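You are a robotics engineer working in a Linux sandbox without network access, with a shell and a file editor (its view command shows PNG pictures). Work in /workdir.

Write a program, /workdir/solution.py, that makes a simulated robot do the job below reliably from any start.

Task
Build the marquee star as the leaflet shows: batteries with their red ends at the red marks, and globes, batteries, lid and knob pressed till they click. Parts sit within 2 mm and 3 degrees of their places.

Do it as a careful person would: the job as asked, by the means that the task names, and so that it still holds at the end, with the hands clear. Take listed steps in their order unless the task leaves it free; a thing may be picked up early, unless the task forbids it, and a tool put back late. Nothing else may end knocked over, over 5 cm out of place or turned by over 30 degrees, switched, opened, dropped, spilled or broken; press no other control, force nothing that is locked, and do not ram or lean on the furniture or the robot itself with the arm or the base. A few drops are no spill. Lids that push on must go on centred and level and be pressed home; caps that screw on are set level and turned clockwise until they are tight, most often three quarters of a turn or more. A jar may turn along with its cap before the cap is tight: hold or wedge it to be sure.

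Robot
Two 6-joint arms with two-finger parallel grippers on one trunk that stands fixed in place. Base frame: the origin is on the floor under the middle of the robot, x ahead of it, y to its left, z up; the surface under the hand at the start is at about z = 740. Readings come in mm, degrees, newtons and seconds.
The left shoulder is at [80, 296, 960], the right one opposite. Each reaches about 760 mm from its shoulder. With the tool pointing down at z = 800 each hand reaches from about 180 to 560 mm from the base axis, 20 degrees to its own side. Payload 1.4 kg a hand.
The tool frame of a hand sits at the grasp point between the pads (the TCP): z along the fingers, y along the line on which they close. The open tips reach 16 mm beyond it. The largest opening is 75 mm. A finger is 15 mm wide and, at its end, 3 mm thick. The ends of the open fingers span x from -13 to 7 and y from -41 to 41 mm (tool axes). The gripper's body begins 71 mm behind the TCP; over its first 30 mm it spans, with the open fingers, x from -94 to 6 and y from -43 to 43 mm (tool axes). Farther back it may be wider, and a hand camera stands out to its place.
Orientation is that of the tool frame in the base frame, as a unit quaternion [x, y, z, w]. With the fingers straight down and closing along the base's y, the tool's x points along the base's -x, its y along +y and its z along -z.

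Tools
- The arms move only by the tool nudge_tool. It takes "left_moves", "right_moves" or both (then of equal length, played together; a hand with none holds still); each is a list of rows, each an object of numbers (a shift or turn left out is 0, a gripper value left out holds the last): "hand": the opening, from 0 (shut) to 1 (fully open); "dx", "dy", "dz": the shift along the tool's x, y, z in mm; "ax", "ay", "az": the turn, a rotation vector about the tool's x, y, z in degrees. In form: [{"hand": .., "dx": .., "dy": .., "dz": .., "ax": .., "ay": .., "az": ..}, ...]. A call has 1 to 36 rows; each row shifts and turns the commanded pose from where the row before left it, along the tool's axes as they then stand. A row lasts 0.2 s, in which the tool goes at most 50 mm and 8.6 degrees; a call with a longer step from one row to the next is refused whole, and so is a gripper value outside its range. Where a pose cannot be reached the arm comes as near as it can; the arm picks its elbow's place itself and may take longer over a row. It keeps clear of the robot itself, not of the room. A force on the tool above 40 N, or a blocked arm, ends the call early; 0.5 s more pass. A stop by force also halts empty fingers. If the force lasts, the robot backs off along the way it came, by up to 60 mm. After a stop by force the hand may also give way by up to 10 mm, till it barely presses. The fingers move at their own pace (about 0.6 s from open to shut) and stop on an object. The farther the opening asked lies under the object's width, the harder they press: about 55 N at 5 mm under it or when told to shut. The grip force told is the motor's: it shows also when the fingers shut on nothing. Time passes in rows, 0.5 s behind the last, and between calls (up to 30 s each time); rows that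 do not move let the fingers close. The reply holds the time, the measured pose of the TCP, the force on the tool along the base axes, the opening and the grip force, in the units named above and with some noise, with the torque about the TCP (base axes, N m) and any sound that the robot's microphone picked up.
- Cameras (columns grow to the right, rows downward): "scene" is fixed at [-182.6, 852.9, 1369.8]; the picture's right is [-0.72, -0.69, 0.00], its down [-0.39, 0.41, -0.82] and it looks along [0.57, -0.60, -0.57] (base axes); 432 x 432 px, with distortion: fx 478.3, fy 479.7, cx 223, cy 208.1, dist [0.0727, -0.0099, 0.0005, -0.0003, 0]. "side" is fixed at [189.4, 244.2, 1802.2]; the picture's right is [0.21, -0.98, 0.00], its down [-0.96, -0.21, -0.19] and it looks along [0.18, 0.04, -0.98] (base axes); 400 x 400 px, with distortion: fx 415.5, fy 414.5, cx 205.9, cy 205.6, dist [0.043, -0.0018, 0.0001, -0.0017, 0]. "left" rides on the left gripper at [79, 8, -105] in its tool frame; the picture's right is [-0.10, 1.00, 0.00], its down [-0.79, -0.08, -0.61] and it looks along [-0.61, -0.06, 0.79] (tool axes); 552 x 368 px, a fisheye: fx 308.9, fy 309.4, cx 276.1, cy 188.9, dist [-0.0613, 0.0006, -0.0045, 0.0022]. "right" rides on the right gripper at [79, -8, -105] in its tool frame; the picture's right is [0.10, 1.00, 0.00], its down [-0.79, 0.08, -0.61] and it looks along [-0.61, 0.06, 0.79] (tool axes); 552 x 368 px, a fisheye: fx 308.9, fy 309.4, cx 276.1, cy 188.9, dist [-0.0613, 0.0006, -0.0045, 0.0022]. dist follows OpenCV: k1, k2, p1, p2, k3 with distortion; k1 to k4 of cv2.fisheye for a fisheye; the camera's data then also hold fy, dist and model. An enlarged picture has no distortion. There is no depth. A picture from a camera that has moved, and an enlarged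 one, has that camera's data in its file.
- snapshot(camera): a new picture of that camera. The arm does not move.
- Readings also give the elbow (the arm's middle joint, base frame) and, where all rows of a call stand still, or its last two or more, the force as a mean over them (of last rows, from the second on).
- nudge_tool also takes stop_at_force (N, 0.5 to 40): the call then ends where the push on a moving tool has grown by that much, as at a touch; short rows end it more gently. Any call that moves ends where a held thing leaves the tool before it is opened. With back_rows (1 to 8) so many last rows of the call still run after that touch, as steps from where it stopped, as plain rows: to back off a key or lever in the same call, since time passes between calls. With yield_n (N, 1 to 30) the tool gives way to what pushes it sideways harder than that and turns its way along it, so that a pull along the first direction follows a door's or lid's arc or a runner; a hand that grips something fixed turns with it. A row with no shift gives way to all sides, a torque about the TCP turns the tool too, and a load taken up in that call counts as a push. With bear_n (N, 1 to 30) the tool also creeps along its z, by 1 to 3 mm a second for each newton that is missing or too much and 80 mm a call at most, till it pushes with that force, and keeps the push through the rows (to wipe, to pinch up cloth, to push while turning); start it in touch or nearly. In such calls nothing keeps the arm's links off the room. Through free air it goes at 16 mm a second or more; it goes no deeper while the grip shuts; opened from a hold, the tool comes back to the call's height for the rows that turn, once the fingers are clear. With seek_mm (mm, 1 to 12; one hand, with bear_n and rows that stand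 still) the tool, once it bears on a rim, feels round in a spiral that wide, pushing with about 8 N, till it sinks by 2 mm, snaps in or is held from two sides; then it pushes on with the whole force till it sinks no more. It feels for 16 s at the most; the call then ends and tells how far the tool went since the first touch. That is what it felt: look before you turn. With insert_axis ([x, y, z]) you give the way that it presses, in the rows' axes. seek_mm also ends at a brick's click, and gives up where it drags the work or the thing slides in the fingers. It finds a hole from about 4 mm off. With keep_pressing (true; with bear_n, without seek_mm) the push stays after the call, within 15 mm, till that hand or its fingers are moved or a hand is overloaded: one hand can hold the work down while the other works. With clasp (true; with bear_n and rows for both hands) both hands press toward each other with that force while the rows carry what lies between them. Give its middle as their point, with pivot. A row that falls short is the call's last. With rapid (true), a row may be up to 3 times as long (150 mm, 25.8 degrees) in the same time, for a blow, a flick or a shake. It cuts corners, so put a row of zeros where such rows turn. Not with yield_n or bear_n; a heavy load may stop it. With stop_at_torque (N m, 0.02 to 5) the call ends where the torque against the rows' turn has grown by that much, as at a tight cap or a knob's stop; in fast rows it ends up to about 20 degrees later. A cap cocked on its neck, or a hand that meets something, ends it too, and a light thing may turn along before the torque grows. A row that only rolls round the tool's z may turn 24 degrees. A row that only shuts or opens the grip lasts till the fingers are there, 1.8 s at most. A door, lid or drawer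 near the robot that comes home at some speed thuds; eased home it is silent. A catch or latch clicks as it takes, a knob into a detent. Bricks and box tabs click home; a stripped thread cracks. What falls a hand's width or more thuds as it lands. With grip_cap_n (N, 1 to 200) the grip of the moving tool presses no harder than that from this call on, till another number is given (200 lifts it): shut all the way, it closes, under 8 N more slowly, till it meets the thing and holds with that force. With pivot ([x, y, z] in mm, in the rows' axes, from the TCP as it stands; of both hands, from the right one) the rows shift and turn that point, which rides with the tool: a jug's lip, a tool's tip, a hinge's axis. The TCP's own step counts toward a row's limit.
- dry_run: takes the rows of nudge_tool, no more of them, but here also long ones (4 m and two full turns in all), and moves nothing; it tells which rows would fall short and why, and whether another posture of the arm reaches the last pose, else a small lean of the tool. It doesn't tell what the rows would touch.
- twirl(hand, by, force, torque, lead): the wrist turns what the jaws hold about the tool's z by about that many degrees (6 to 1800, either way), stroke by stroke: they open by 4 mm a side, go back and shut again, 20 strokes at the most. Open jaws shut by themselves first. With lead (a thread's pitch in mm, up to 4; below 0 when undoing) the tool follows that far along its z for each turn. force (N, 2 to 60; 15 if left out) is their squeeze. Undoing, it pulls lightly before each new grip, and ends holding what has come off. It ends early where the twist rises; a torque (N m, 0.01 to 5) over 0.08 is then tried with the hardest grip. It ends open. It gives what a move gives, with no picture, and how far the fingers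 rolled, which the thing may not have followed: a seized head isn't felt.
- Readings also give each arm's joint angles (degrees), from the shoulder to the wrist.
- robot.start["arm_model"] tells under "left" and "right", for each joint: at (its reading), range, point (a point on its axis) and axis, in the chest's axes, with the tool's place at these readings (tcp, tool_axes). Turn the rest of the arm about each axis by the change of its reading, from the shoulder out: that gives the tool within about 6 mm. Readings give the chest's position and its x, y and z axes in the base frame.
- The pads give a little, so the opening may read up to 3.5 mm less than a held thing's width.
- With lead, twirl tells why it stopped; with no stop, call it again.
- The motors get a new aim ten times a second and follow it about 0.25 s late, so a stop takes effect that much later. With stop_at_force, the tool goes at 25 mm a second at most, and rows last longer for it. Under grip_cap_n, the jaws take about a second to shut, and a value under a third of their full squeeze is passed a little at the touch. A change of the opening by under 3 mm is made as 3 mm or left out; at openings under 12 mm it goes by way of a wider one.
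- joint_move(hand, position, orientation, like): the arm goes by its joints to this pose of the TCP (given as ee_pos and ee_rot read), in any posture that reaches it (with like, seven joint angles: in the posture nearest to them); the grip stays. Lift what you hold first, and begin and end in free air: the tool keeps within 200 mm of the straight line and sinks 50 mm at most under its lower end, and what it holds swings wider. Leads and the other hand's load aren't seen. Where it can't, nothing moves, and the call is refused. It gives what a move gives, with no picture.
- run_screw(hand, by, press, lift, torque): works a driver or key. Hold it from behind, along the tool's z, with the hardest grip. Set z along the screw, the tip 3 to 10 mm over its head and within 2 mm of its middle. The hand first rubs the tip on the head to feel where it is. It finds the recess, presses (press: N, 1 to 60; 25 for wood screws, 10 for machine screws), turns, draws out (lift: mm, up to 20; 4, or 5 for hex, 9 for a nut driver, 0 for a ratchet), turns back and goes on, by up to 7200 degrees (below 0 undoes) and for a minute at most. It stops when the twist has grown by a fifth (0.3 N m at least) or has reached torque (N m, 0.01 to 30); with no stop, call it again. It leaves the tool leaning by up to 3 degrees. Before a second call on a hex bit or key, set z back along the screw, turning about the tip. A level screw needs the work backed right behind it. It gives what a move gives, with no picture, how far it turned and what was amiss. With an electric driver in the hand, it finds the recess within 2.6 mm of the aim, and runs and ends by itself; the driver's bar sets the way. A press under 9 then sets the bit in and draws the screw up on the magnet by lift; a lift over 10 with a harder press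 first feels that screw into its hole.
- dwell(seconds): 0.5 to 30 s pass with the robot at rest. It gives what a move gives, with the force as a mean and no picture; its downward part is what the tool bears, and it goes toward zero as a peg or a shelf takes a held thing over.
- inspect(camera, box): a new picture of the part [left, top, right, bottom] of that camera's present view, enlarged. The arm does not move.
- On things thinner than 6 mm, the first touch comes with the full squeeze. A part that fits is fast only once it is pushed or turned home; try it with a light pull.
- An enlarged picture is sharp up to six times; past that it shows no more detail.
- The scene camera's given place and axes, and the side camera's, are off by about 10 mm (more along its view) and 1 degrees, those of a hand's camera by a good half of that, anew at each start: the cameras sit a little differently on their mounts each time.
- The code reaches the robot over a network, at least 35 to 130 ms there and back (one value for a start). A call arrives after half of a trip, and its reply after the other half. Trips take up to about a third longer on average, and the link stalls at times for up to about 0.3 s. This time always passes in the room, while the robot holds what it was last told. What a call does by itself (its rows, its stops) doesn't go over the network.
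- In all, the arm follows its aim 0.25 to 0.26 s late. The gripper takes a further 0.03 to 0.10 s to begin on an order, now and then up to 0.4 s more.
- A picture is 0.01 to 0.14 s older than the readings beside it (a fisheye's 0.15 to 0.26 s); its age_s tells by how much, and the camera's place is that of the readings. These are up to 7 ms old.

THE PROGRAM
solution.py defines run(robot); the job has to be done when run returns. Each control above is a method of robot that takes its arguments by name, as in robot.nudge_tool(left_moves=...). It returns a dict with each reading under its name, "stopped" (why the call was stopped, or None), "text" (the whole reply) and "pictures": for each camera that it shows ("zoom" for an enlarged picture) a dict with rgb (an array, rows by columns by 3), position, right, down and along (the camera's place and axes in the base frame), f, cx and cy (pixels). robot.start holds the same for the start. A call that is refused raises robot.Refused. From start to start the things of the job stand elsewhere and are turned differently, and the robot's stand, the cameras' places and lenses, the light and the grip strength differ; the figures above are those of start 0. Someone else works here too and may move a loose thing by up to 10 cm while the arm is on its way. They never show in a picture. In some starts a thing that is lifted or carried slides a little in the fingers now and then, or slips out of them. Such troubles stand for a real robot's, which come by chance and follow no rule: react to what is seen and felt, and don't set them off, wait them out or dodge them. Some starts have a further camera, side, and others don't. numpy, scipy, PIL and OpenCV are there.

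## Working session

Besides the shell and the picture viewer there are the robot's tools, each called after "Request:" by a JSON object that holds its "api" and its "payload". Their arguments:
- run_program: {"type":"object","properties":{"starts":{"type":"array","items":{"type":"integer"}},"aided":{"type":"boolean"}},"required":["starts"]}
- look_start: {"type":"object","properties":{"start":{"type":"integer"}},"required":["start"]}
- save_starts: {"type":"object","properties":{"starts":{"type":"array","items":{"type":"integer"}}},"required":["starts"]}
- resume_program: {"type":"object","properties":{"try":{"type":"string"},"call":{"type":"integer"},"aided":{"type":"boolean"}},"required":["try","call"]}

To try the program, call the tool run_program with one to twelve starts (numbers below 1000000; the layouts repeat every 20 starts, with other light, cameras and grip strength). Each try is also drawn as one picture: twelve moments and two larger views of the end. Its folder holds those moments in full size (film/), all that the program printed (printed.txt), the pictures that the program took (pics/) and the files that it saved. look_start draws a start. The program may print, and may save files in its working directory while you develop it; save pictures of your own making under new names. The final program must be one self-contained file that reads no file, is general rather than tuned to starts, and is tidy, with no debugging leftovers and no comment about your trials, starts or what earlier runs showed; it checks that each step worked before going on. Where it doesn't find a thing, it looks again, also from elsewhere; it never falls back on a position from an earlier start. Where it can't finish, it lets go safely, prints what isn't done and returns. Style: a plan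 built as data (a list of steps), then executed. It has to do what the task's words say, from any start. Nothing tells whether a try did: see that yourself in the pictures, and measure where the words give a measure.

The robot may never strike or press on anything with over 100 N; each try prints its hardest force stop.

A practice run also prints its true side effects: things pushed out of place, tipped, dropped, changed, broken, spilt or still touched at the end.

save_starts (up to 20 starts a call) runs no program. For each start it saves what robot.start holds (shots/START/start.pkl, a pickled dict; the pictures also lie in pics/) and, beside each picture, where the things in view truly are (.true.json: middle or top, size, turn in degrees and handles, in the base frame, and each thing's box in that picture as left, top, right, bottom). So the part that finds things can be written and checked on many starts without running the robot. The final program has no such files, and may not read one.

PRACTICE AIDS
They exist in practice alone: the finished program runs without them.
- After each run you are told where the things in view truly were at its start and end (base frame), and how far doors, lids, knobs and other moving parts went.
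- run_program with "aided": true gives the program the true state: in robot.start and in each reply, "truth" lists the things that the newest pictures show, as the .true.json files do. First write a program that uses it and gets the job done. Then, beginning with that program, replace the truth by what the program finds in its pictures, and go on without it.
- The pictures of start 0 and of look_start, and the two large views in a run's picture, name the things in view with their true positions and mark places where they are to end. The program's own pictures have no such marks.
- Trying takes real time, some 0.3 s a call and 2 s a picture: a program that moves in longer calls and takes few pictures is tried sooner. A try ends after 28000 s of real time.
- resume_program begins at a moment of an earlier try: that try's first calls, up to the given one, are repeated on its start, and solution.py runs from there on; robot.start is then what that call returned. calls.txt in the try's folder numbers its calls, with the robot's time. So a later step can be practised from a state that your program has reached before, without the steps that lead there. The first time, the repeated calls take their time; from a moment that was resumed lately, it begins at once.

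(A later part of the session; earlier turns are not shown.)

```bash
cd /workdir && cat dev/m8*.py dev/harness.py dev/x1.py tp.py off.py
```

```text
# ----------------------------------------------------------------------------
# Finding the things, and learning how the arms err
# ----------------------------------------------------------------------------

STOCK = {BOARD: 1, LEAFLET: 1, TRAY: 2, LINER: 1, RIM: 1, BATTERY: 3, LID: 1, PINK_GLOBE: 2, WHITE_GLOBE: 3, KNOB: 1,
         SHIRT: 1}
NEAR_EDGE = 165.0
SEARCH_GRID = np.mgrid[150:700:30, -570:810:30, TABLE:TABLE + 1].reshape(3, -1).T
TIPS = np.array([[0, -OPEN / 2, 14], [0, OPEN / 2, 14]])
BOARD_MARKS = np.array([(*at, 12) for at in (*SOCKETS, *SLOTS, SHAFT, *(polar(100, a) for a in STAR_POINTS))])
ARM_SPREAD = np.array([0.5, 0.7, 0.7, 3.5, 2.0, 2.5, 1.5, 1.5, 1.5, 5, 5, 7, 0.6, 0.6, 0.6])
TILTS, BEARINGS = np.mgrid[0:181:3, 0:360:3].reshape(2, -1)
AXES = Rotation.from_euler('yz', np.c_[TILTS, BEARINGS], degrees=True).apply(UP)
ODDITY = np.where((TILTS > 12) & (TILTS < 72), 9, 0.25 * np.minimum(np.minimum(2 * TILTS, np.abs(TILTS - 90)), 24))
HOME = np.array([0, 12, 87, 75, 95, 10])        # the posture in which an arm's TCP is where it is read


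def around(points, margin):
    return np.concatenate([points + margin * step for step in np.r_[np.eye(3), -np.eye(3)]])


def hand_mask(arm):
    """Where the open hand hides the view of its own camera."""
    columns, rows = arm.lens.size // 4
    pixels = np.mgrid[:rows, :columns].reshape(2, -1).T[:, ::-1] * 4 + 1.5
    hit = cast(hand_bodies(inv(arm.mount), OPEN), arm.lens.rays(pixels)).reshape(rows, columns) >= 0
    return cv2.resize(cv2.dilate(hit.astype(np.uint8), np.ones((5, 5))), arm.lens.size) > 0


def lookouts(arm, ground):
    """Joint angles at which the hand is high and free."""
    tools = np.array([pose([*SHOULDERS[arm.name][:2] + polar(reach, bearing), z], rz(bearing + yaw) @ ry(lean) @ DOWN)
                      for reach in (230, 300, 380, 450) for bearing in range(-60, 61, 20) for z in (850, 940)
                      for yaw in (-90, -45, 0, 45, 90) for lean in (15, -10, -35, -60)])
    joints, points = arm.joints_for(tools), hand_points(OPEN)[::3]
    lowest = (tools[:, 2, :3] @ points.T).min(1) + tools[:, 2, 3]
    return joints[(arm.room(joints).min(1) > 5) & (ground.gaps(tools, points, (25,))[0] > 25)
                  & (body_gap(tools, points) > 25) & (lowest > TABLE + 80)]


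def sights(arm, joints, points):
    """How well each point is seen from each set of joint angles, from 0 to 1."""
    cameras = arm.tool_at(joints) @ arm.mount
    lines = points - cameras[:, None, :3, 3]
    local, distance = lines @ cameras[:, :3, :3], np.linalg.norm(lines, axis=2)
    pixels = arm.lens.project(local)
    seen = arm.lens.holds(pixels, 15)
    seen[seen] = ~hand_mask(arm)[tuple(pixels[seen].astype(int).T[::-1])]
    steep, central = -lines[..., 2] / distance, local[..., 2] / distance
    return seen * np.minimum(280 / distance, 1) ** 2 * np.clip(3 * steep - 1.3, 0, 1) * np.clip(3 * central - 1.5, 0, 1)


def calibrate(arms, board):
    """Fit the arms' biases and mounts, and the backboard's place, to what the cameras saw. Gives that place."""
    def errors(x):
        for arm, own in zip(arms, x[3:].reshape(2, -1)):
            read, true = tool_at(arm.name, HOME + np.array([0 * own[:6], own[:6]]))[:, :3, 3]
            yield arm, own[:6], read - true + own[6:9], arm.told_mount @ twist(own[9:])

    def misses(x):
        middle, parts = pose([0, -40, 0]), [x[3:] / np.tile(ARM_SPREAD, 2)]
        back = inv(board @ pose([*x[:2], 0], rz(x[2])) @ middle)
        for arm, bias, shift, mount in errors(x):
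            parts += [untwist(back @ pose(shift) @ tool_at(arm.name, readings + bias) @ mount @ seen @ middle)
                      / [0.8, 0.8, 0.8, 0.3, 0.3, 0.2] for readings, seen in arm.sightings]
            parts += [(apply(mount, seen) - TIPS).ravel() / 0.4 for seen in arm.fingertips]
        return np.concatenate(parts)

    result = least_squares(misses, least_squares(misses, np.zeros(33)).x, loss='soft_l1', f_scale=2.0)
    for arm, bias, shift, mount in errors(result.x):
        arm.bias, arm.shift, arm.mount = bias, shift, mount
    note(f'calibration {result.x[3:18]} {result.x[18:]} rms {np.sqrt(np.mean(result.fun ** 2)):.2f}')
    return board @ pose([*result.x[:2], 0], rz(result.x[2]))


def convincing(kind, fit, expected=False):
    share, length = {SHIRT: (0.38, 2), LEAFLET: (0.7, 1.2), RIM: (0.65, 2), TRAY: (0.85, 2.6),
                     WHITE_GLOBE: (0.76, 3)}.get(kind, (0.7, 3))
    return (fit.share > share - 0.07 * expected and fit.length > (length - expected) * kind.radius
            and fit.hue_miss < (0.3 if kind.small else 0.6) + 0.15 * expected)


def lying(centre, tilt, bearing):
    return pose(centre, rz(bearing) @ ry(tilt))


def slid(place, camera, rise):
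    line = place[:3, 3] - camera[:3, 3]
    return shifted(place, line * rise / line[2])


def levelled(place, height):
    return pose([*place[:2, 3], height], rz(heading(place[:3, 0])))


class Bench:
    """The two arms and what they have found."""

    def __init__(self, robot):
        self.arms, self.things, self.cleared = [Arm(robot, name) for name in SIDES], [], False
        self.lost = []      # the things that are no longer where they were last seen

    def found(self, *kinds):
        return [thing for thing in self.things if thing.kind in kinds]

    def seated(self):
        return [thing for thing in self.things if thing.seat is not None]

    def loose(self, kind):
        return [thing for thing in self.found(kind) if thing.seat is None]

    def missing(self, kinds):
        return [kind for kind in kinds if len(self.found(kind)) < STOCK[kind]]

    @property
    def board(self):
        return self.found(BOARD)[0]

    def ground(self):
        """Till the leaflet has been looked for, the far half of the table counts as taken."""
        held = [arm.load[0] for arm in self.arms if arm.load]
        things = [thing for thing in self.things if thing not in held]
        return Ground(things if self.cleared else things + [Thing(FAR_HALF, pose([0, 0, TABLE]))])

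    def use(self, arm):
        """Only one arm works at a time; the other waits at its own side."""
        for other in self.arms:
            if other is not arm and np.abs(other.joints - PARKED).max() > 8:
                other.travel(PARKED, self.ground(), OPEN)
        return arm

    def fit(self, arm, shot, solids, guess, spread, reach, but=(), axes=np.eye(3)):
        others = [t.body for t in self.things if t not in but] + hand_bodies(arm.tool, arm.width)
        fit = Fit(*shot, solids, guess, spread, others, reach, axes)
        if 0.3 < fit.share < 0.8:
            again = Fit(*shot, solids, fit.place, spread, others, reach / 2, axes)
            fit = again if again.support > fit.support else fit
        return fit

    def fit_globe(self, arm, shot, kind, guess, reach, but):
        """First the ball, then the way its neck points, from this picture and what was known before."""
        ball = max((self.fit(arm, shot, kind.solids[:1], shifted(guess, step), [reach, reach, 3, 1, 1, 1], reach, but)
                    for step in around(np.zeros((1, 3)), reach)[[0, 1, 2, 3, 4]] * [1, 1, 0]), key=lambda fit: fit.support)
        centre, (view, camera) = ball.place[:3, 3], shot
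        necks = neck_evidence(view, apply(inv(camera), centre), AXES @ camera[:3, :3])
        necks += sum(np.maximum(thing.necks - thing.necks.max(), -14) for thing in but)
        best = np.argmax(necks - ODDITY)
        note(f'neck {necks[best]:.1f} tilt {TILTS[best]} bearing {BEARINGS[best]} upright {necks[0]:.1f} rival {(necks - ODDITY)[AXES @ AXES[best] < 0.85].max():.1f}')
        guess = lying(centre, TILTS[best] * (TILTS[best] > 15), BEARINGS[best])
        fit = self.fit(arm, shot, kind.solids, guess, [2, 2, 2, 1, 1, 1], 2, but)
        fit.place, fit.necks = pose(fit.place[:3, 3], guess[:3, :3]), necks
        fit.share = max(fit.share, (fit.share + ball.share) / 2)
        return fit

    def on_tray(self, point):
        return any((np.abs(apply(inv(tray.place), point)[:2]) < (127, 137)).all() for tray in self.found(TRAY))

    def on_board(self, point):
        return Ground([self.board]).under(point) > TABLE + 1

    def level(self, kind, place):
        """The height at which a part's origin rests there."""
        point = place[:3, 3]
        floor = TABLE + FELT * self.on_tray(point)
        if self.on_board(point):
            floor = Ground([self.board, *self.seated()]).under(point, 3)
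        elif kind is LINER and self.on_tray(point):
            return min((floor + 20, floor + 26), key=lambda height: abs(height - point[2]))
        elif kind is BATTERY and self.on_tray(point):
            cradles = [at for holder in self.found(HOLDERS) for at in apply(holder.place, np.c_[CRADLES, [20] * 3])]
            floor += 7 * (not cradles or any(norm(at - point) < 15 for at in cradles))
        return floor + (NECK_END if kind in GLOBES and place[2, 2] > 0.9 else kind.rest)

    def rested(self, kind, place, camera):
        """A place moved along the line of sight to the height at which such a thing would lie there."""
        return slid(place, camera, self.level(kind, place @ pose(R=ry(90))) - place[2, 3])

    def fit_resting(self, arm, shot, kind, guess, reach, but=()):
        if kind in GLOBES:
            return self.fit_globe(arm, shot, kind, guess, reach, but)
        height, tilt = {LINER: (4, 4), BATTERY: (4, 2), LEAFLET: (1, 1), SHIRT: (5, 1)}.get(kind, (2, 1))
        return self.fit(arm, shot, kind.solids, guess, [reach, reach, height, tilt, tilt, 10], reach, but)

    def candidates(self, arm, shot, kind):
        """Places in a whole picture at which a thing of this kind may lie."""
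        if kind is LEAFLET:
            return [self.board.place @ pose([0, y, 0], rz(yaw)) for y in range(130, 260, 25) for yaw in (-8, 0, 8)]
        floors = {'table': TABLE}
        if kind not in (*SUPPORTS, SHIRT):
            floors['felt'] = TABLE + FELT + {LINER: 23, BATTERY: 7}.get(kind, 0)
        if kind.small and self.seated():
            floors['gold'] = TABLE + 14
        return [place for backdrop, floor in floors.items() for _, place in
                scan(*shot, kind.solids[:1] if kind in GLOBES else kind.solids, kind.period, floor + kind.rest, backdrop,
                     hand_mask(arm), 14 if kind.small else 4) if place[0, 3] > NEAR_EDGE]

    def taken(self, kind, place, camera):
        """Whether something known already accounts for what is seen at a place."""
        if not kind.small:
            rivals = self.found(kind, *SUPPORTS) if kind in (*SUPPORTS, SHIRT) else self.found(kind)
            return any(norm(t.position - place[:3, 3]) < 170 for t in rivals)
        rivals = [t for t in self.things if t.kind.small or t.kind in (LEAFLET, SHIRT)]
        bodies = [(t.kind.solids, shifted(t.place, -camera[:3, 3])) for t in rivals]
        marks = [t.position for t in self.things if t.kind.small or t.kind is LINER]
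        marks += [] if self.seated() else list(apply(self.board.place, BOARD_MARKS[:9]))
        middle = apply(place, [0, 0, 0 if kind.rest else 8])
        return (cast(bodies, unit(middle - camera[:3, 3])[None])[0] >= 0
                or min(norm((mark - middle)[:2]) for mark in marks) < 13)

    def examine(self, arm, wanted):
        """Take a picture, and check on an enlarged one whatever looks like a thing that is still missing."""
        shot = arm.picture()
        for kind in self.missing(wanted):
            reach, solids = np.clip(kind.radius / 5, 5, 22), kind.solids[:1] if kind in GLOBES else kind.solids
            height = 12 if kind is BOARD and not arm.sightings else 3
            fits = [self.fit(arm, shot, solids, place, [reach, reach, height, height / 4, height / 4, 10], reach)
                    for place in self.candidates(arm, shot, kind) if not self.taken(kind, place, shot[1])]
            tried = []
            for rough in sorted(fits, key=lambda fit: -fit.support):
                at = rough.place[:3, 3]
                if (rough.share > (0.35 if kind is SHIRT else 0.5) and rough.length > 1.5 * kind.radius and rough.hue_miss < 0.5
                        and len(tried) < 3 and self.missing([kind])
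                        and all(norm(at - other) > 10 for other in tried) and not self.taken(kind, rough.place, shot[1])
                        and not self.confirm(arm, kind, rough.place)):
                    tried.append(at)

    def confirm(self, arm, kind, place):
        shot = arm.picture(around(apply(place, kind.points[kind.points[:, 2] < 100]), 14))
        if kind not in (*SUPPORTS, LEAFLET):
            place = self.rested(kind, place, shot[1])
        guesses = place @ spun((0, 0, 0), (0, 90) if kind is TRAY else [0])
        fit = max((self.fit_resting(arm, shot, kind, guess, np.clip(kind.radius / 10, 4, 14)) for guess in guesses),
                  key=lambda fit: fit.support)
        good = convincing(kind, fit)
        note(f'confirm {kind.name} {good} share {fit.share:.2f} length {fit.length:.0f} hue {fit.hue_miss:.2f} at {fit.place[:3, 3]}', fit=fit)
        if good:
            self.things.append(Thing(kind, levelled(fit.place, TABLE) if kind in (*SUPPORTS, LEAFLET) else fit.place))
            self.things[-1].necks = fit.necks
        return good

    def search(self, wanted, middle, spread, looks):
        """Look from wherever the most is left to see round a middle, till all that is wanted is found."""
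        weights = np.exp(-0.5 * (((SEARCH_GRID[:, :2] - middle) / spread) ** 2).sum(1))
        visited = []
        while self.missing(wanted) and len(visited) < looks:
            options, ground = [], self.ground()
            for arm in self.arms:
                joints = lookouts(arm, ground)
                seen = sights(arm, joints, SEARCH_GRID)
                worth = seen @ weights / (1 + np.abs(joints - arm.joints).max(1) / 500)
                for earlier in (at for who, at in visited if who is arm):
                    worth *= 1 - 0.8 * np.exp(-np.abs(joints - earlier).max(1) / 30)
                options.append((worth.max(), arm, joints[worth.argmax()], seen[worth.argmax()]))
            _, arm, joints, seen = max(options, key=lambda option: option[0])
            self.use(arm).travel(joints, ground, OPEN)
            note(f'look from {arm.name} {arm.tool[:3, 3]} for {[k.name for k in self.missing(wanted)]}')
            self.examine(arm, wanted)
            weights *= 1 - 0.85 * seen
            visited.append((arm, joints))

    def learn(self, arm):
        """Look at the backboard and the fingertips from several sides to learn where the hand truly is."""
        joints = lookouts(arm, self.ground())
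        seen = sights(arm, joints, apply(self.board.place, BOARD_MARKS)).mean(1)
        joints, apart = joints[seen > 0.5 * seen.max()], 1e3 * seen[seen > 0.5 * seen.max()] / seen.max()
        for _ in range(11):
            goal = joints[apart.argmax()]
            apart = np.minimum(apart, np.linalg.norm((joints - goal) * [1, 1, 1, 1, 1, 0.5], axis=1))
            self.use(arm).approach(arm.tool_at(goal), 9, self.ground(), OPEN)
            doubt = (30, 16, 10)[min(len(arm.sightings), 2)]
            shot = arm.picture(around(apply(self.board.place, BOARD_MARKS), doubt + 10))
            fit = max((self.fit(arm, shot, BOARD.solids, shifted(self.board.place, step), [30, 30, 30, 4, 4, 4], doubt,
                                [self.board]) for step in around(np.zeros((1, 3)), doubt / 3)), key=lambda f: f.support)
            note(f'board from {arm.name}: share {fit.share:.2f} length {fit.length:.0f} off {untwist(inv(self.board.place) @ fit.place)}', fit=fit)
            if fit.share < 0.7 or fit.length < 450:
                continue
            arm.sightings.append((arm.readings, inv(arm.camera) @ fit.place))
            if len(arm.sightings) > 1 and len(arm.fingertips) < 2:
                arm.fingertips += self.fingertips(arm)
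            self.board.place = calibrate(self.arms, self.board.place)
            if len(arm.sightings) >= 6 and arm.fingertips:
                return
        raise Trouble(f'the {arm.name} camera gets no clear view of the backboard and the fingertips')

    def fingertips(self, arm):
        """Where the open fingertips are in the camera's frame; nothing if they don't stand out."""
        solids = [Solid(s.points + [0, side * arm.width / 2, 0], s.paint, s.traced)
                  for side in (-1, 1) for s in FINGERS[side]]
        shot, others = arm.picture(around(apply(arm.tool, TIPS), 16)), [t.body for t in self.things]
        fit = max((Fit(*shot, solids, arm.tool @ pose(step), [8, 8, 8, 1, 1, 2], others, 10, arm.tool[:3, :3])
                   for step in around(np.zeros((1, 3)), 4)), key=lambda f: f.support)
        note(f'fingertips share {fit.share:.2f} length {fit.length:.0f} {untwist(inv(arm.tool) @ fit.place)}', fit=fit)
        return [apply(inv(arm.camera) @ fit.place, TIPS)] if fit.share > 0.8 else []

    def survey(self):
        for arm in self.arms:
            if self.missing([BOARD]):
                self.examine(arm, [BOARD])
        self.search([BOARD], (400, 150), (200, 250), 8)
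        if self.missing([BOARD]):
            raise Trouble('the backboard is not in sight')
        for arm in self.arms:
            self.learn(arm)
        self.search([LEAFLET], apply(self.board.place, [0, 190, 0])[:2], (40, 170), 5)
        self.cleared = True
        wanted = [kind for kind in STOCK if kind not in (SHIRT, LEAFLET)]
        self.search(wanted, self.board.position[:2] + [30, -40], (170, 420), 10)
        self.furnish()

    def furnish(self):
        """The holders lie in the tray that has the batteries; a shirt matters only near a part off the trays."""
        batteries = np.array([thing.position[:2] for thing in self.found(BATTERY)]).reshape(-1, 1, 2)
        for place in (tray.place @ twin for tray in self.found(TRAY) for twin in TRAY.twins):
            cradles = apply(place, [(*at, 0) for at in CRADLES])[:, :2]
            if (np.linalg.norm(batteries - cradles, axis=2) < 10).sum() >= 2:
                self.things.append(Thing(HOLDERS, place))
        for tray in self.found(TRAY):
            if any(norm(tray.position - rim.position) < 60 for rim in self.found(RIM)):
                self.things.append(Thing(STAND, tray.place))
        strays = [part.position[:2] for part in self.things if part.kind.small and not self.on_tray(part.position)]
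        if strays:
            self.search([SHIRT], max(strays, key=lambda at: norm(at - self.board.position[:2])), (120, 120), 1)




# ---- dev harness
import builtins, pickle, time, traceback
np.set_printoptions(precision=2, suppress=True, linewidth=220)
_out=open('out.txt','w'); _n=[0]; _log=[]; _t=[0.0]; _t0=time.time()
def print(*a): builtins.print(*a,file=_out,flush=True)
_run=run
def note(text, fit=None):
    tag=''
    if fit is not None and fit.length:
        view,camera=fit.shot; _n[0]+=1; tag=f' [f{_n[0]:03d}]'
        im=(255*(view.image/255.)**0.7).astype(np.uint8)[:,:,::-1].copy()
        for u,ok in zip(view.project(apply(inv(camera)@fit.place,fit.outline.points)),fit.good): cv2.circle(im,tuple(np.int32((u+.5)*8-4)),7,(0,255,0) if ok else (0,0,255),-1,cv2.LINE_AA,3)
        cv2.putText(im,text[:60],(3,im.shape[0]-6),cv2.FONT_HERSHEY_SIMPLEX,0.5,(0,255,255),1,cv2.LINE_AA)
        cv2.imwrite(f'f{_n[0]:03d}.jpg',im,[cv2.IMWRITE_JPEG_QUALITY,85])
        _log.append(('fit',dict(n=_n[0],text=text,camera=camera,place=fit.place,call=_calls[0]),None))
    print(f'{_calls[0]:4d} {_t[0]:6.1f} {text}{tag}')
_calls=[0]
class _Spy:
    def __init__(s,r): s._r=r; s.start=r.start; s.Refused=r.Refused
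    def __getattr__(s,name):
        def f(**kw):
            r=getattr(s._r,name)(**kw); _calls[0]+=1; _t[0]=r.get('time_s',_t[0])
            _log.append((name,kw,{k:(v if k!='pictures' else {a:{c:d for c,d in b.items() if c!='rgb'}|dict(jpg=cv2.imencode('.jpg',b['rgb'],[cv2.IMWRITE_JPEG_QUALITY,95,cv2.IMWRITE_JPEG_SAMPLING_FACTOR,cv2.IMWRITE_JPEG_SAMPLING_FACTOR_444])[1]) for a,b in v.items()}) for k,v in r.items()}))
            odd=[l for l in r['text'].split('\n') if not l.startswith(('time_s','left_','right_','chest','left j','right j')) and 'of its own' not in l]
            odd=[l for l in odd if not l.startswith('truth')]
            if odd and name=='nudge_tool': note('REPLY '+' / '.join(odd))
            return r
        return f
_KINDS={k.name:k for k in [*STOCK,HOLDERS,STAND]}
def dump(bench,name='state'):
    bench.arms[0].robot.dwell(seconds=0.5)
    arms=[{k:v for k,v in vars(a).items() if k not in('robot','load','lens')}|dict(lens=vars(a.lens)|dict(image=None),load=a.load and (bench.things.index(a.load[0]),a.load[1])) for a in bench.arms]
    pickle.dump(dict(things=[(t.kind.name,t.place,t.seat) for t in bench.things],arms=arms,calls=_calls[0]),open(name+'.pkl','wb'))
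    note(f'CHECKPOINT {name}')
def restore(robot):
    import base64
    sts=[pickle.loads(base64.b64decode(x)) for x in _STATE]; S=robot.start
    def off(st):
        if 'left_ee_pos' in S: return sum(norm(tool_at(d['name'],d['readings'])[:3,3]-S[d['name']+'_ee_pos']) for d in st['arms'])
        return min(norm((tool_at(d['name'],d['readings'])@d['told_mount'])[:3,3]-p['position']) for d in st['arms'] for p in S['pictures'].values())
    st=min(sts,key=off); print('restored, off',off(st)); b=Builder.__new__(Builder); b.things=[]; b.lost=[]; b.arms=[]; b.cleared=True; _calls[0]=st['calls']
    for n,p,s in st['things']: t=Thing(_KINDS[n],p); t.seat=s; b.things.append(t)
    for d in st['arms']:
        a=Arm.__new__(Arm); a.trim=0.0; a.failures=[]; a.clicks=0; vars(a).update(d); a.robot=robot; a.lens=View.__new__(View); vars(a.lens).update(d['lens']); a.load=d['load'] and (b.things[d['load'][0]],d['load'][1]); b.arms.append(a)
    return b
def run(robot):
    try: main(_Spy(robot))
    except BaseException: print(traceback.format_exc()); builtins.print(traceback.format_exc().strip().split('\n')[-1])
    print('real',time.time()-_t0,'cpu',time.process_time())
    pickle.dump(_log,open('log.pkl','wb'))
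def main(robot):
    if _STATE: b=restore(robot)
    else:
        b=Builder(robot); b.survey(); dump(b,'c0')
        for t in b.things: print(t.kind.name,t.position,'yaw %.0f'%heading(t.place[:3,0]),'axis',t.place[:3,2])
    try:
        for i in ORDER:
            step=PLAN[i]
            if any(norm(t.seat[:3,3]-step.seat[:3,3])<6 and t.kind is step.kind for t in b.seated()): continue
            b.carry_out(step); note(f'DONE {i} {step.title}'); dump(b,f'c{i+1}')
    finally:
        b.withdraw()
    builtins.print('all steps done')
ORDER=range(12)
exec(open('off.py').read())
tilt=lambda T:round(angle_between(T[:3,2],-UP))
for f,i in (('022_start0/c6',6),('022_start6/c2',2),('022_start4/c6',6),('022_start1/c9',9),('022_start4/c11',11),('022_start2/c2',2),('022_start3/c2',2)):
    b=bench_of(f); step=PLAN[i]; seat=b.board.place@step.seat
    for a in b.arms: a.failures=[]
    for p in b.loose(step.kind):
        t0=time.time(); d=f'{f} {p.position.round()}: '
        for k in range(5):
            l=first_leg(b.arms,b.things,p,seat,step.loose,1)
            if not np.isfinite(l.cost): d+='FAIL'; break
            d+=f'{l.cost:.1f} {l.arm.name[0].upper()}{tilt(l.take)}>{tilt(l.put)} '; old=p.place if k==0 else old
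            p.place=l.put@inv(l.grasp)
            if l.last: d+=f'J3 {l.arm.joints_for(l.put)[2]:.0f}'; break
            if p.kind in GLOBES and p.place[2,2]>0.9: p.place=pose(p.position)
        if k: p.place=old
        print(d,'%.1fs'%(time.time()-t0),flush=True)
import json,glob,pickle,os,time,sys
for f in sorted(glob.glob('dev/m[0-9]*.py')): exec(compile(open(f).read(),f,'exec'))
from mont import mont
np.set_printoptions(precision=2, suppress=True, linewidth=200)
if os.path.exists('v/a.png'): os.remove('v/a.png')
def loadpic(f):
    d=json.load(open(f[:-4]+'.json')); d={k:(np.array(v) if isinstance(v,list) else v) for k,v in d.items()}
    d['rgb']=cv2.imread(f)[:,:,::-1].copy(); return d
def campose(p): return pose(p['position'],Rotation.from_matrix(np.array([p[k] for k in('right','down','along')]).T).as_matrix())
def rd(r,h): return pose(r[h+'_ee_pos'],Rotation.from_quat(r[h+'_ee_rot']).as_matrix())
def gam(im,g=0.5): return (255*(im/255.)**g).astype(np.uint8)
def draw(view,camera,fits,s=1.0,g=0.7):
    im=cv2.resize(gam(view.image,g)[:,:,::-1],None,fx=s,fy=s,interpolation=cv2.INTER_CUBIC)
    for f in fits:
        if f.length:
            for u,ok in zip(view.project(apply(inv(camera)@f.place,f.outline.points)),f.good): cv2.circle(im,tuple(np.int32((u+.5)*s*8-4)),6,(0,255,0) if ok else (0,0,255),-1,cv2.LINE_AA,3)
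    return im
def truth(s):
    th={}
    for f in glob.glob(f'shots/{s}/pics/*.true.json'):
        for x in json.load(open(f))['things']: th[(x['name'],tuple(x['centre']))]=x
    return list(th.values())
def true_things(s,tr=None):
    out=[]
    for t in tr or truth(s):
        c=np.array(t['centre']); R=rz(t['yaw']); n=t['name']; foot=t['foot_top_z'][0]
        at=lambda k,off,z: out.append(Thing(k,pose([*(c+R@[*off,0])[:2],z],R)))
        if n=='star backboard': at(BOARD,(0,25.85),740)
        elif n=='globe tray': at(TRAY,(0,0),740); at(HOLDERS,(0,0),740)
        elif n=='star tray': at(TRAY,(0,0),740)
        elif n=='glitter liner': at(LINER,(0,-9.5),c[2]-9.5)
        elif n=='star rim': at(RIM,(0,-10.3),c[2]-13)
        elif n=='battery': at(BATTERY,(0,0),c[2])
        elif n=='battery lid': at(LID,(0,0),foot)
        elif n=='dimmer knob': at(KNOB,(0,0),foot)
        elif n=='marquee leaflet': at(LEAFLET,(0,-96),740)
        elif 'shirt' in n: at(SHIRT,(0,0),740)
        elif 'globe' in n:
            R=R@ry(t['tilt']); out.append(Thing(PINK_GLOBE if 'pink' in n else WHITE_GLOBE,pose(c+R@[0,0,2.6],R)))
    return out

def read_joints(name,reply):
    angles = np.delete(reply[f'{name}_joint angles'], 2)
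    J, miss = jacobian(name, angles), reply[f'{name}_ee_pos'] - tool_at(name, angles)[:3, 3]
    return angles + J.T @ np.linalg.solve(J @ J.T + 11 * np.eye(3), miss)
def fits_of(run):
    L=pickle.load(open(f'runs/{run}/log.pkl','rb')); out={}; last=None; kw0=None; pic=None; tr=None
    for name,kw,r in L:
        if name=='fit': out[kw['n']]=dict(kw,pic=pic,reply=last,hand=kw0['camera'],truth=tr)
        elif name in('inspect','snapshot'): kw0=kw; pic=list(r['pictures'].values())[0]; tr=r.get('truth')
        elif r: last=r
    return out
def view_of(run,f):
    p=f['pic']
    if 'jpg' in p: return View(dict(p,rgb=cv2.imdecode(p['jpg'],1)))
    for q in glob.glob(f"runs/{run}/pics/*.json"):
        d=json.load(open(q))
        if 'f' in d and all(np.allclose(d[k],p[k]) for k in('f','cx','cy','position')): return View(loadpic(q[:-5]+'.png'))
def note(*a,**k): pass
def bench_of(f):
    st=pickle.load(open(f'runs/{f}.pkl','rb')); K={k.name:k for k in [*STOCK,HOLDERS,STAND]}
    b=Builder.__new__(Builder); b.things=[]; b.lost=[]; b.arms=[]; b.cleared=True
    for n,p,s in st['things']: t=Thing(K[n],p); t.seat=s; b.things.append(t)
    for d in st['arms']:
        a=Arm.__new__(Arm); vars(a).update(d); a.lens=View.__new__(View); vars(a.lens).update(d['lens']); a.load=None; b.arms.append(a)
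    return b
```

```bash
cd /workdir && sed -n 88,118p dev/m9*.py; cat dev/m4*.py
```

```text
            arm = min(self.arms, key=lambda arm: norm(arm.tool[:3, 3] - thing.position))
            self.examine(arm, [thing.kind])
            self.search([thing.kind], thing.position[:2], (60, 60), 3)
            self.search([thing.kind], thing.position[:2], (200, 250), 5)

    def sight_part(self, arm, part, reach):
        """A part can only lie at certain heights; what it seems to lie off from them is the arm's error."""
        view, _ = arm.picture(around(apply(part.place, part.kind.points), reach + 6))
        guess = part.place
        for _ in range(2):
            fit = self.fit_resting(arm, (view, arm.camera), part.kind, guess, reach, [part])
            error = 0.0 if self.on_board(fit.place[:3, 3]) else self.level(part.kind, fit.place) - fit.place[2, 3]
            note(f'sight {part.kind.name} {describe(fit, part.place)} at {fit.place[:3, 3]} axis {fit.place[:3, 2]} error {error:.1f} hue {fit.hue_miss:.2f}', fit=fit)
            if fit.share < 0.5 or abs(arm.trim + error) > 10:
                break
            arm.trim, guess, reach = arm.trim + error, raised(fit.place, error), 3
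            fit.place = guess
            if abs(error) < 2.5:
                break
        if not convincing(part.kind, fit, expected=True):
            self.forget(part)
            raise Trouble(f'the {part.kind.name} is not where it was')
        part.place, part.necks = fit.place, fit.necks

    def sight_load(self, arm, seat=None, again=False):
        """See how the part sits in the fingers, and in the same picture just where its seat is.

        Its distance from the camera is hard to see. Where it doesn't stand out, it is taken to sit as it did.
        """
        part, _ = arm.load
        kind, guess = part.kind, part.place
# ----------------------------------------------------------------------------
# The things of the job and the hand (mm)
# ----------------------------------------------------------------------------

TABLE = 740.0
WORKTOP = np.array([[-60.0, -700.0], [850.0, 850.0]])
FELT = 6.0
SOCKETS = [polar(54, a) for a in STAR_POINTS]
SLOTS = [(-14, y) for y in (-109, -127, -145)]
SHAFT = (45.9, -126.8)
BALL, NECK, NECK_END = 12.3, 8.9, 17.6
CRADLES = [(-60, y) for y in (-99, -55, -11)]


def backboard():
    """x across the star, y toward its top point; the battery box lies below the star, its red marks toward +x."""
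    solids = star(108.3, 57.4, 4.7, 5, 'board') + star(99.7, 52.9, 5, 11.4, 'board')
    solids += [prism([(-56, -70), (64, -70), (64, -155), (62.5, -158.4), (59, -159.8), (-51, -159.8), (-54.5, -158.4),
                      (-56, -155)], 4.7, 5, 'board'),
               block((-50, 50), (-71, -40), (4.7, 5), 'board')]
    for at in SOCKETS:
        solids += [lathe([(5.8, 11.4), (5.8, 19.8), (4.7, 21.8)], 'black', pose([*at, 0])),
                   lathe([(2.26, 21), (2.26, 24.2)], 'lamp', pose([*at, 0]))]
    xs, ys = np.array([-48.9, 20.9]), np.array([-155.2, -98.5])
    solids.append(block(xs, ys, (5, 7.6), 'black'))
    for end, inward in enumerate((1, -1)):
        solids += [block((xs[end], xs[end] + 8.9 * inward), ys, (5, 16), 'black'),
                   block(xs, (ys[end], ys[end] + 2.9 * inward), (5, 16), 'black'),
                   block(xs, (-127 + 8 * inward, -127 + 10 * inward), (5, 14), 'black', False)]
    for _, y in SLOTS:
        solids.append(block((-6.1, 6.2), (y - 5.2, y + 5.2), (7, 7.7), 'red'))
        solids += [block((x - dx, x + dx), (y - dy, y + dy), (7, 7.75), 'white')
                   for x, dx, dy in ((0, 3.1, 0.6), (0, 0.6, 3.1), (-30.4, 3, 0.6))]
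    return solids + [lathe([(7.9, 5), (7.9, 11.2)], 'black', pose([*SHAFT, 0])),
                     lathe([(3, 11), (3, 18), (2, 20)], 'black', pose([*SHAFT, 0]), False)]


def tray():
    """The inner walls lie in shade, so the dark felt seems to reach up to the top of the frame."""
    solids = [block((-124, 124), (-134, 134), (0, FELT), 'felt', False)]
    for k in (-1, 1):
        solids += [block((124 * k, 130 * k), (-140, 140), (11.9, 12), 'table'),
                   block((-130, 130), (134 * k, 140 * k), (11.9, 12), 'table'),
                   block((124 * k, 125 * k), (-134, 134), (FELT, 11.9), 'felt', False),
                   block((-124, 124), (134 * k, 135 * k), (FELT, 11.9), 'felt', False)]
    return solids


def holders():
    """The pegs for the globes and the cradles for the batteries, in their tray's frame."""
    pegs = [lathe([(4.5, FELT), (4.5, 11)], 'felt', pose([x, y, 0]))
            for x, y in ((-70, 95), (0, 95), (70, 95), (-35, 40), (35, 40))]
    return pegs + [block((x + dx - 3, x + dx + 3), (y + 7.5 * k, y + 11.5 * k), (FELT, 18), 'wood')
                   for x, y in CRADLES for dx in (-14, 14) for k in (-1, 1)]


def stand():
    """The block on which the liner lies, in the middle of its tray."""
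    return [block((-18, 18), (-18, 18), (FELT, 26), 'wood')]


def liner():
    holes = [lathe([(7.6, 2), (7.6, 2.55)], 'black', pose([*at, 0]), False) for at in SOCKETS]
    return star(99.4, 52.6, 0, 2.5, 'gold') + holes + [lathe([(12, 2.5), (12, 17), (10.8, 18.5)], 'pink')]


def rim():
    return [prism([polar(107.8, a), polar(57.3, a + k), polar(53.8, a + k), polar(101.3, a)], 0, 26, 'teal')
            for a in STAR_POINTS for k in (-36, 36)]


def globe(paint):
    return [Ball(BALL, paint), lathe([(NECK, -6), (NECK, -NECK_END)], paint)]


def battery():
    along = pose(R=ry(90))
    return [lathe([(7.1, -25), (7.1, 9.8)], 'white', along), lathe([(7.1, 9.8), (7.1, 23.5)], 'red', along),
            lathe([(2.6, 23.5), (2.6, 25)], 'steel', along, False)]


def lid():
    return [block((-35, 35), (-28.5, 28.5), (0, 8.3), 'black'), block((-13, 13), (-3, 3), (8, 18), 'black')]


def knob():
    return [lathe([(9, 0), (9, 14.7), (7.7, 16)], 'pink')]


def leaflet():
    return [Solid([(x, y, z) for x in (-210, 210) for y, z in ((0, 0), (3, 0), (134, 265), (137, 265))], 'paper')]


def shirt():
    return [block((-92, 92), (-112, 112), (0, 42), 'mint')]


# The hand in the tool's frame, as sections: z, the ends in x and the ends in y (a finger's from its pad).
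FINGER = [(16.1, -7.1, 6.5, -0.15, 2.3), (-5, -25.5, 6.5, 0.3, 6.2), (-30, -53, 6.5, 0, 16), (-44, -94, 6.5, 0, 25),
          (-65, -94, 6.5, 0, 25)]
PALM = [(-52, -94, 8, -45, 45), (-100, -94, 8, -45, 45)]
WRIST = [(-100, -88, 0, -44, 44), (-270, -88, 0, -44, 44)]
CAMERA = [(-96, 82, 92, -24, 24), (-117, 60, 109, -24, 24), (-140, 0, 92, -24, 24)]


def tapered(sections, side=1, traced=False):
    rings = [[(x, side * y, z) for x in (x0, x1) for y in (y0, y1)] for z, x0, x1, y0, y1 in sections]
    return [Solid(a + b, 'hand', traced and a is rings[0]) for a, b in zip(rings, rings[1:])]


def lattice(sections, spacing, side=1):
    """Points on the skin of a tapered body."""
    points = []
    for a, b in itertools.pairwise(np.array(sections, float)):
        for z, x0, x1, y0, y1 in np.linspace(a, b, int(np.abs(b - a).max() / spacing) + 2):
            xs, ys = (np.linspace(u, v, int((v - u) / (2 * spacing)) + 2) for u, v in ((x0, x1), (y0, y1)))
            points += [(x, side * y, z) for x in xs for y in ys if x in (x0, x1) or y in (y0, y1)]
    return np.unique(points, axis=0)


FINGERS = {side: tapered(FINGER, side, True) for side in (-1, 1)}
FINGER_POINTS = {side: np.r_[lattice(FINGER[:2], 4, side), lattice(FINGER[1:4], 10, side)] for side in (-1, 1)}
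BODY = tapered(PALM)
BODY_POINTS = np.r_[lattice(PALM, 25), lattice(WRIST, 45), lattice(CAMERA, 20)]
SIGHT_LINE = np.linspace([79, 0, -105], [12, 0, 20], 16)


def hand_bodies(tool, width):
    return [(FINGERS[side], tool @ pose([0, side * width / 2, 0])) for side in (-1, 1)] + [(BODY, tool)]


def hand_points(width):
    return np.concatenate([FINGER_POINTS[side] + [0, side * width / 2, 0] for side in (-1, 1)] + [BODY_POINTS])
```

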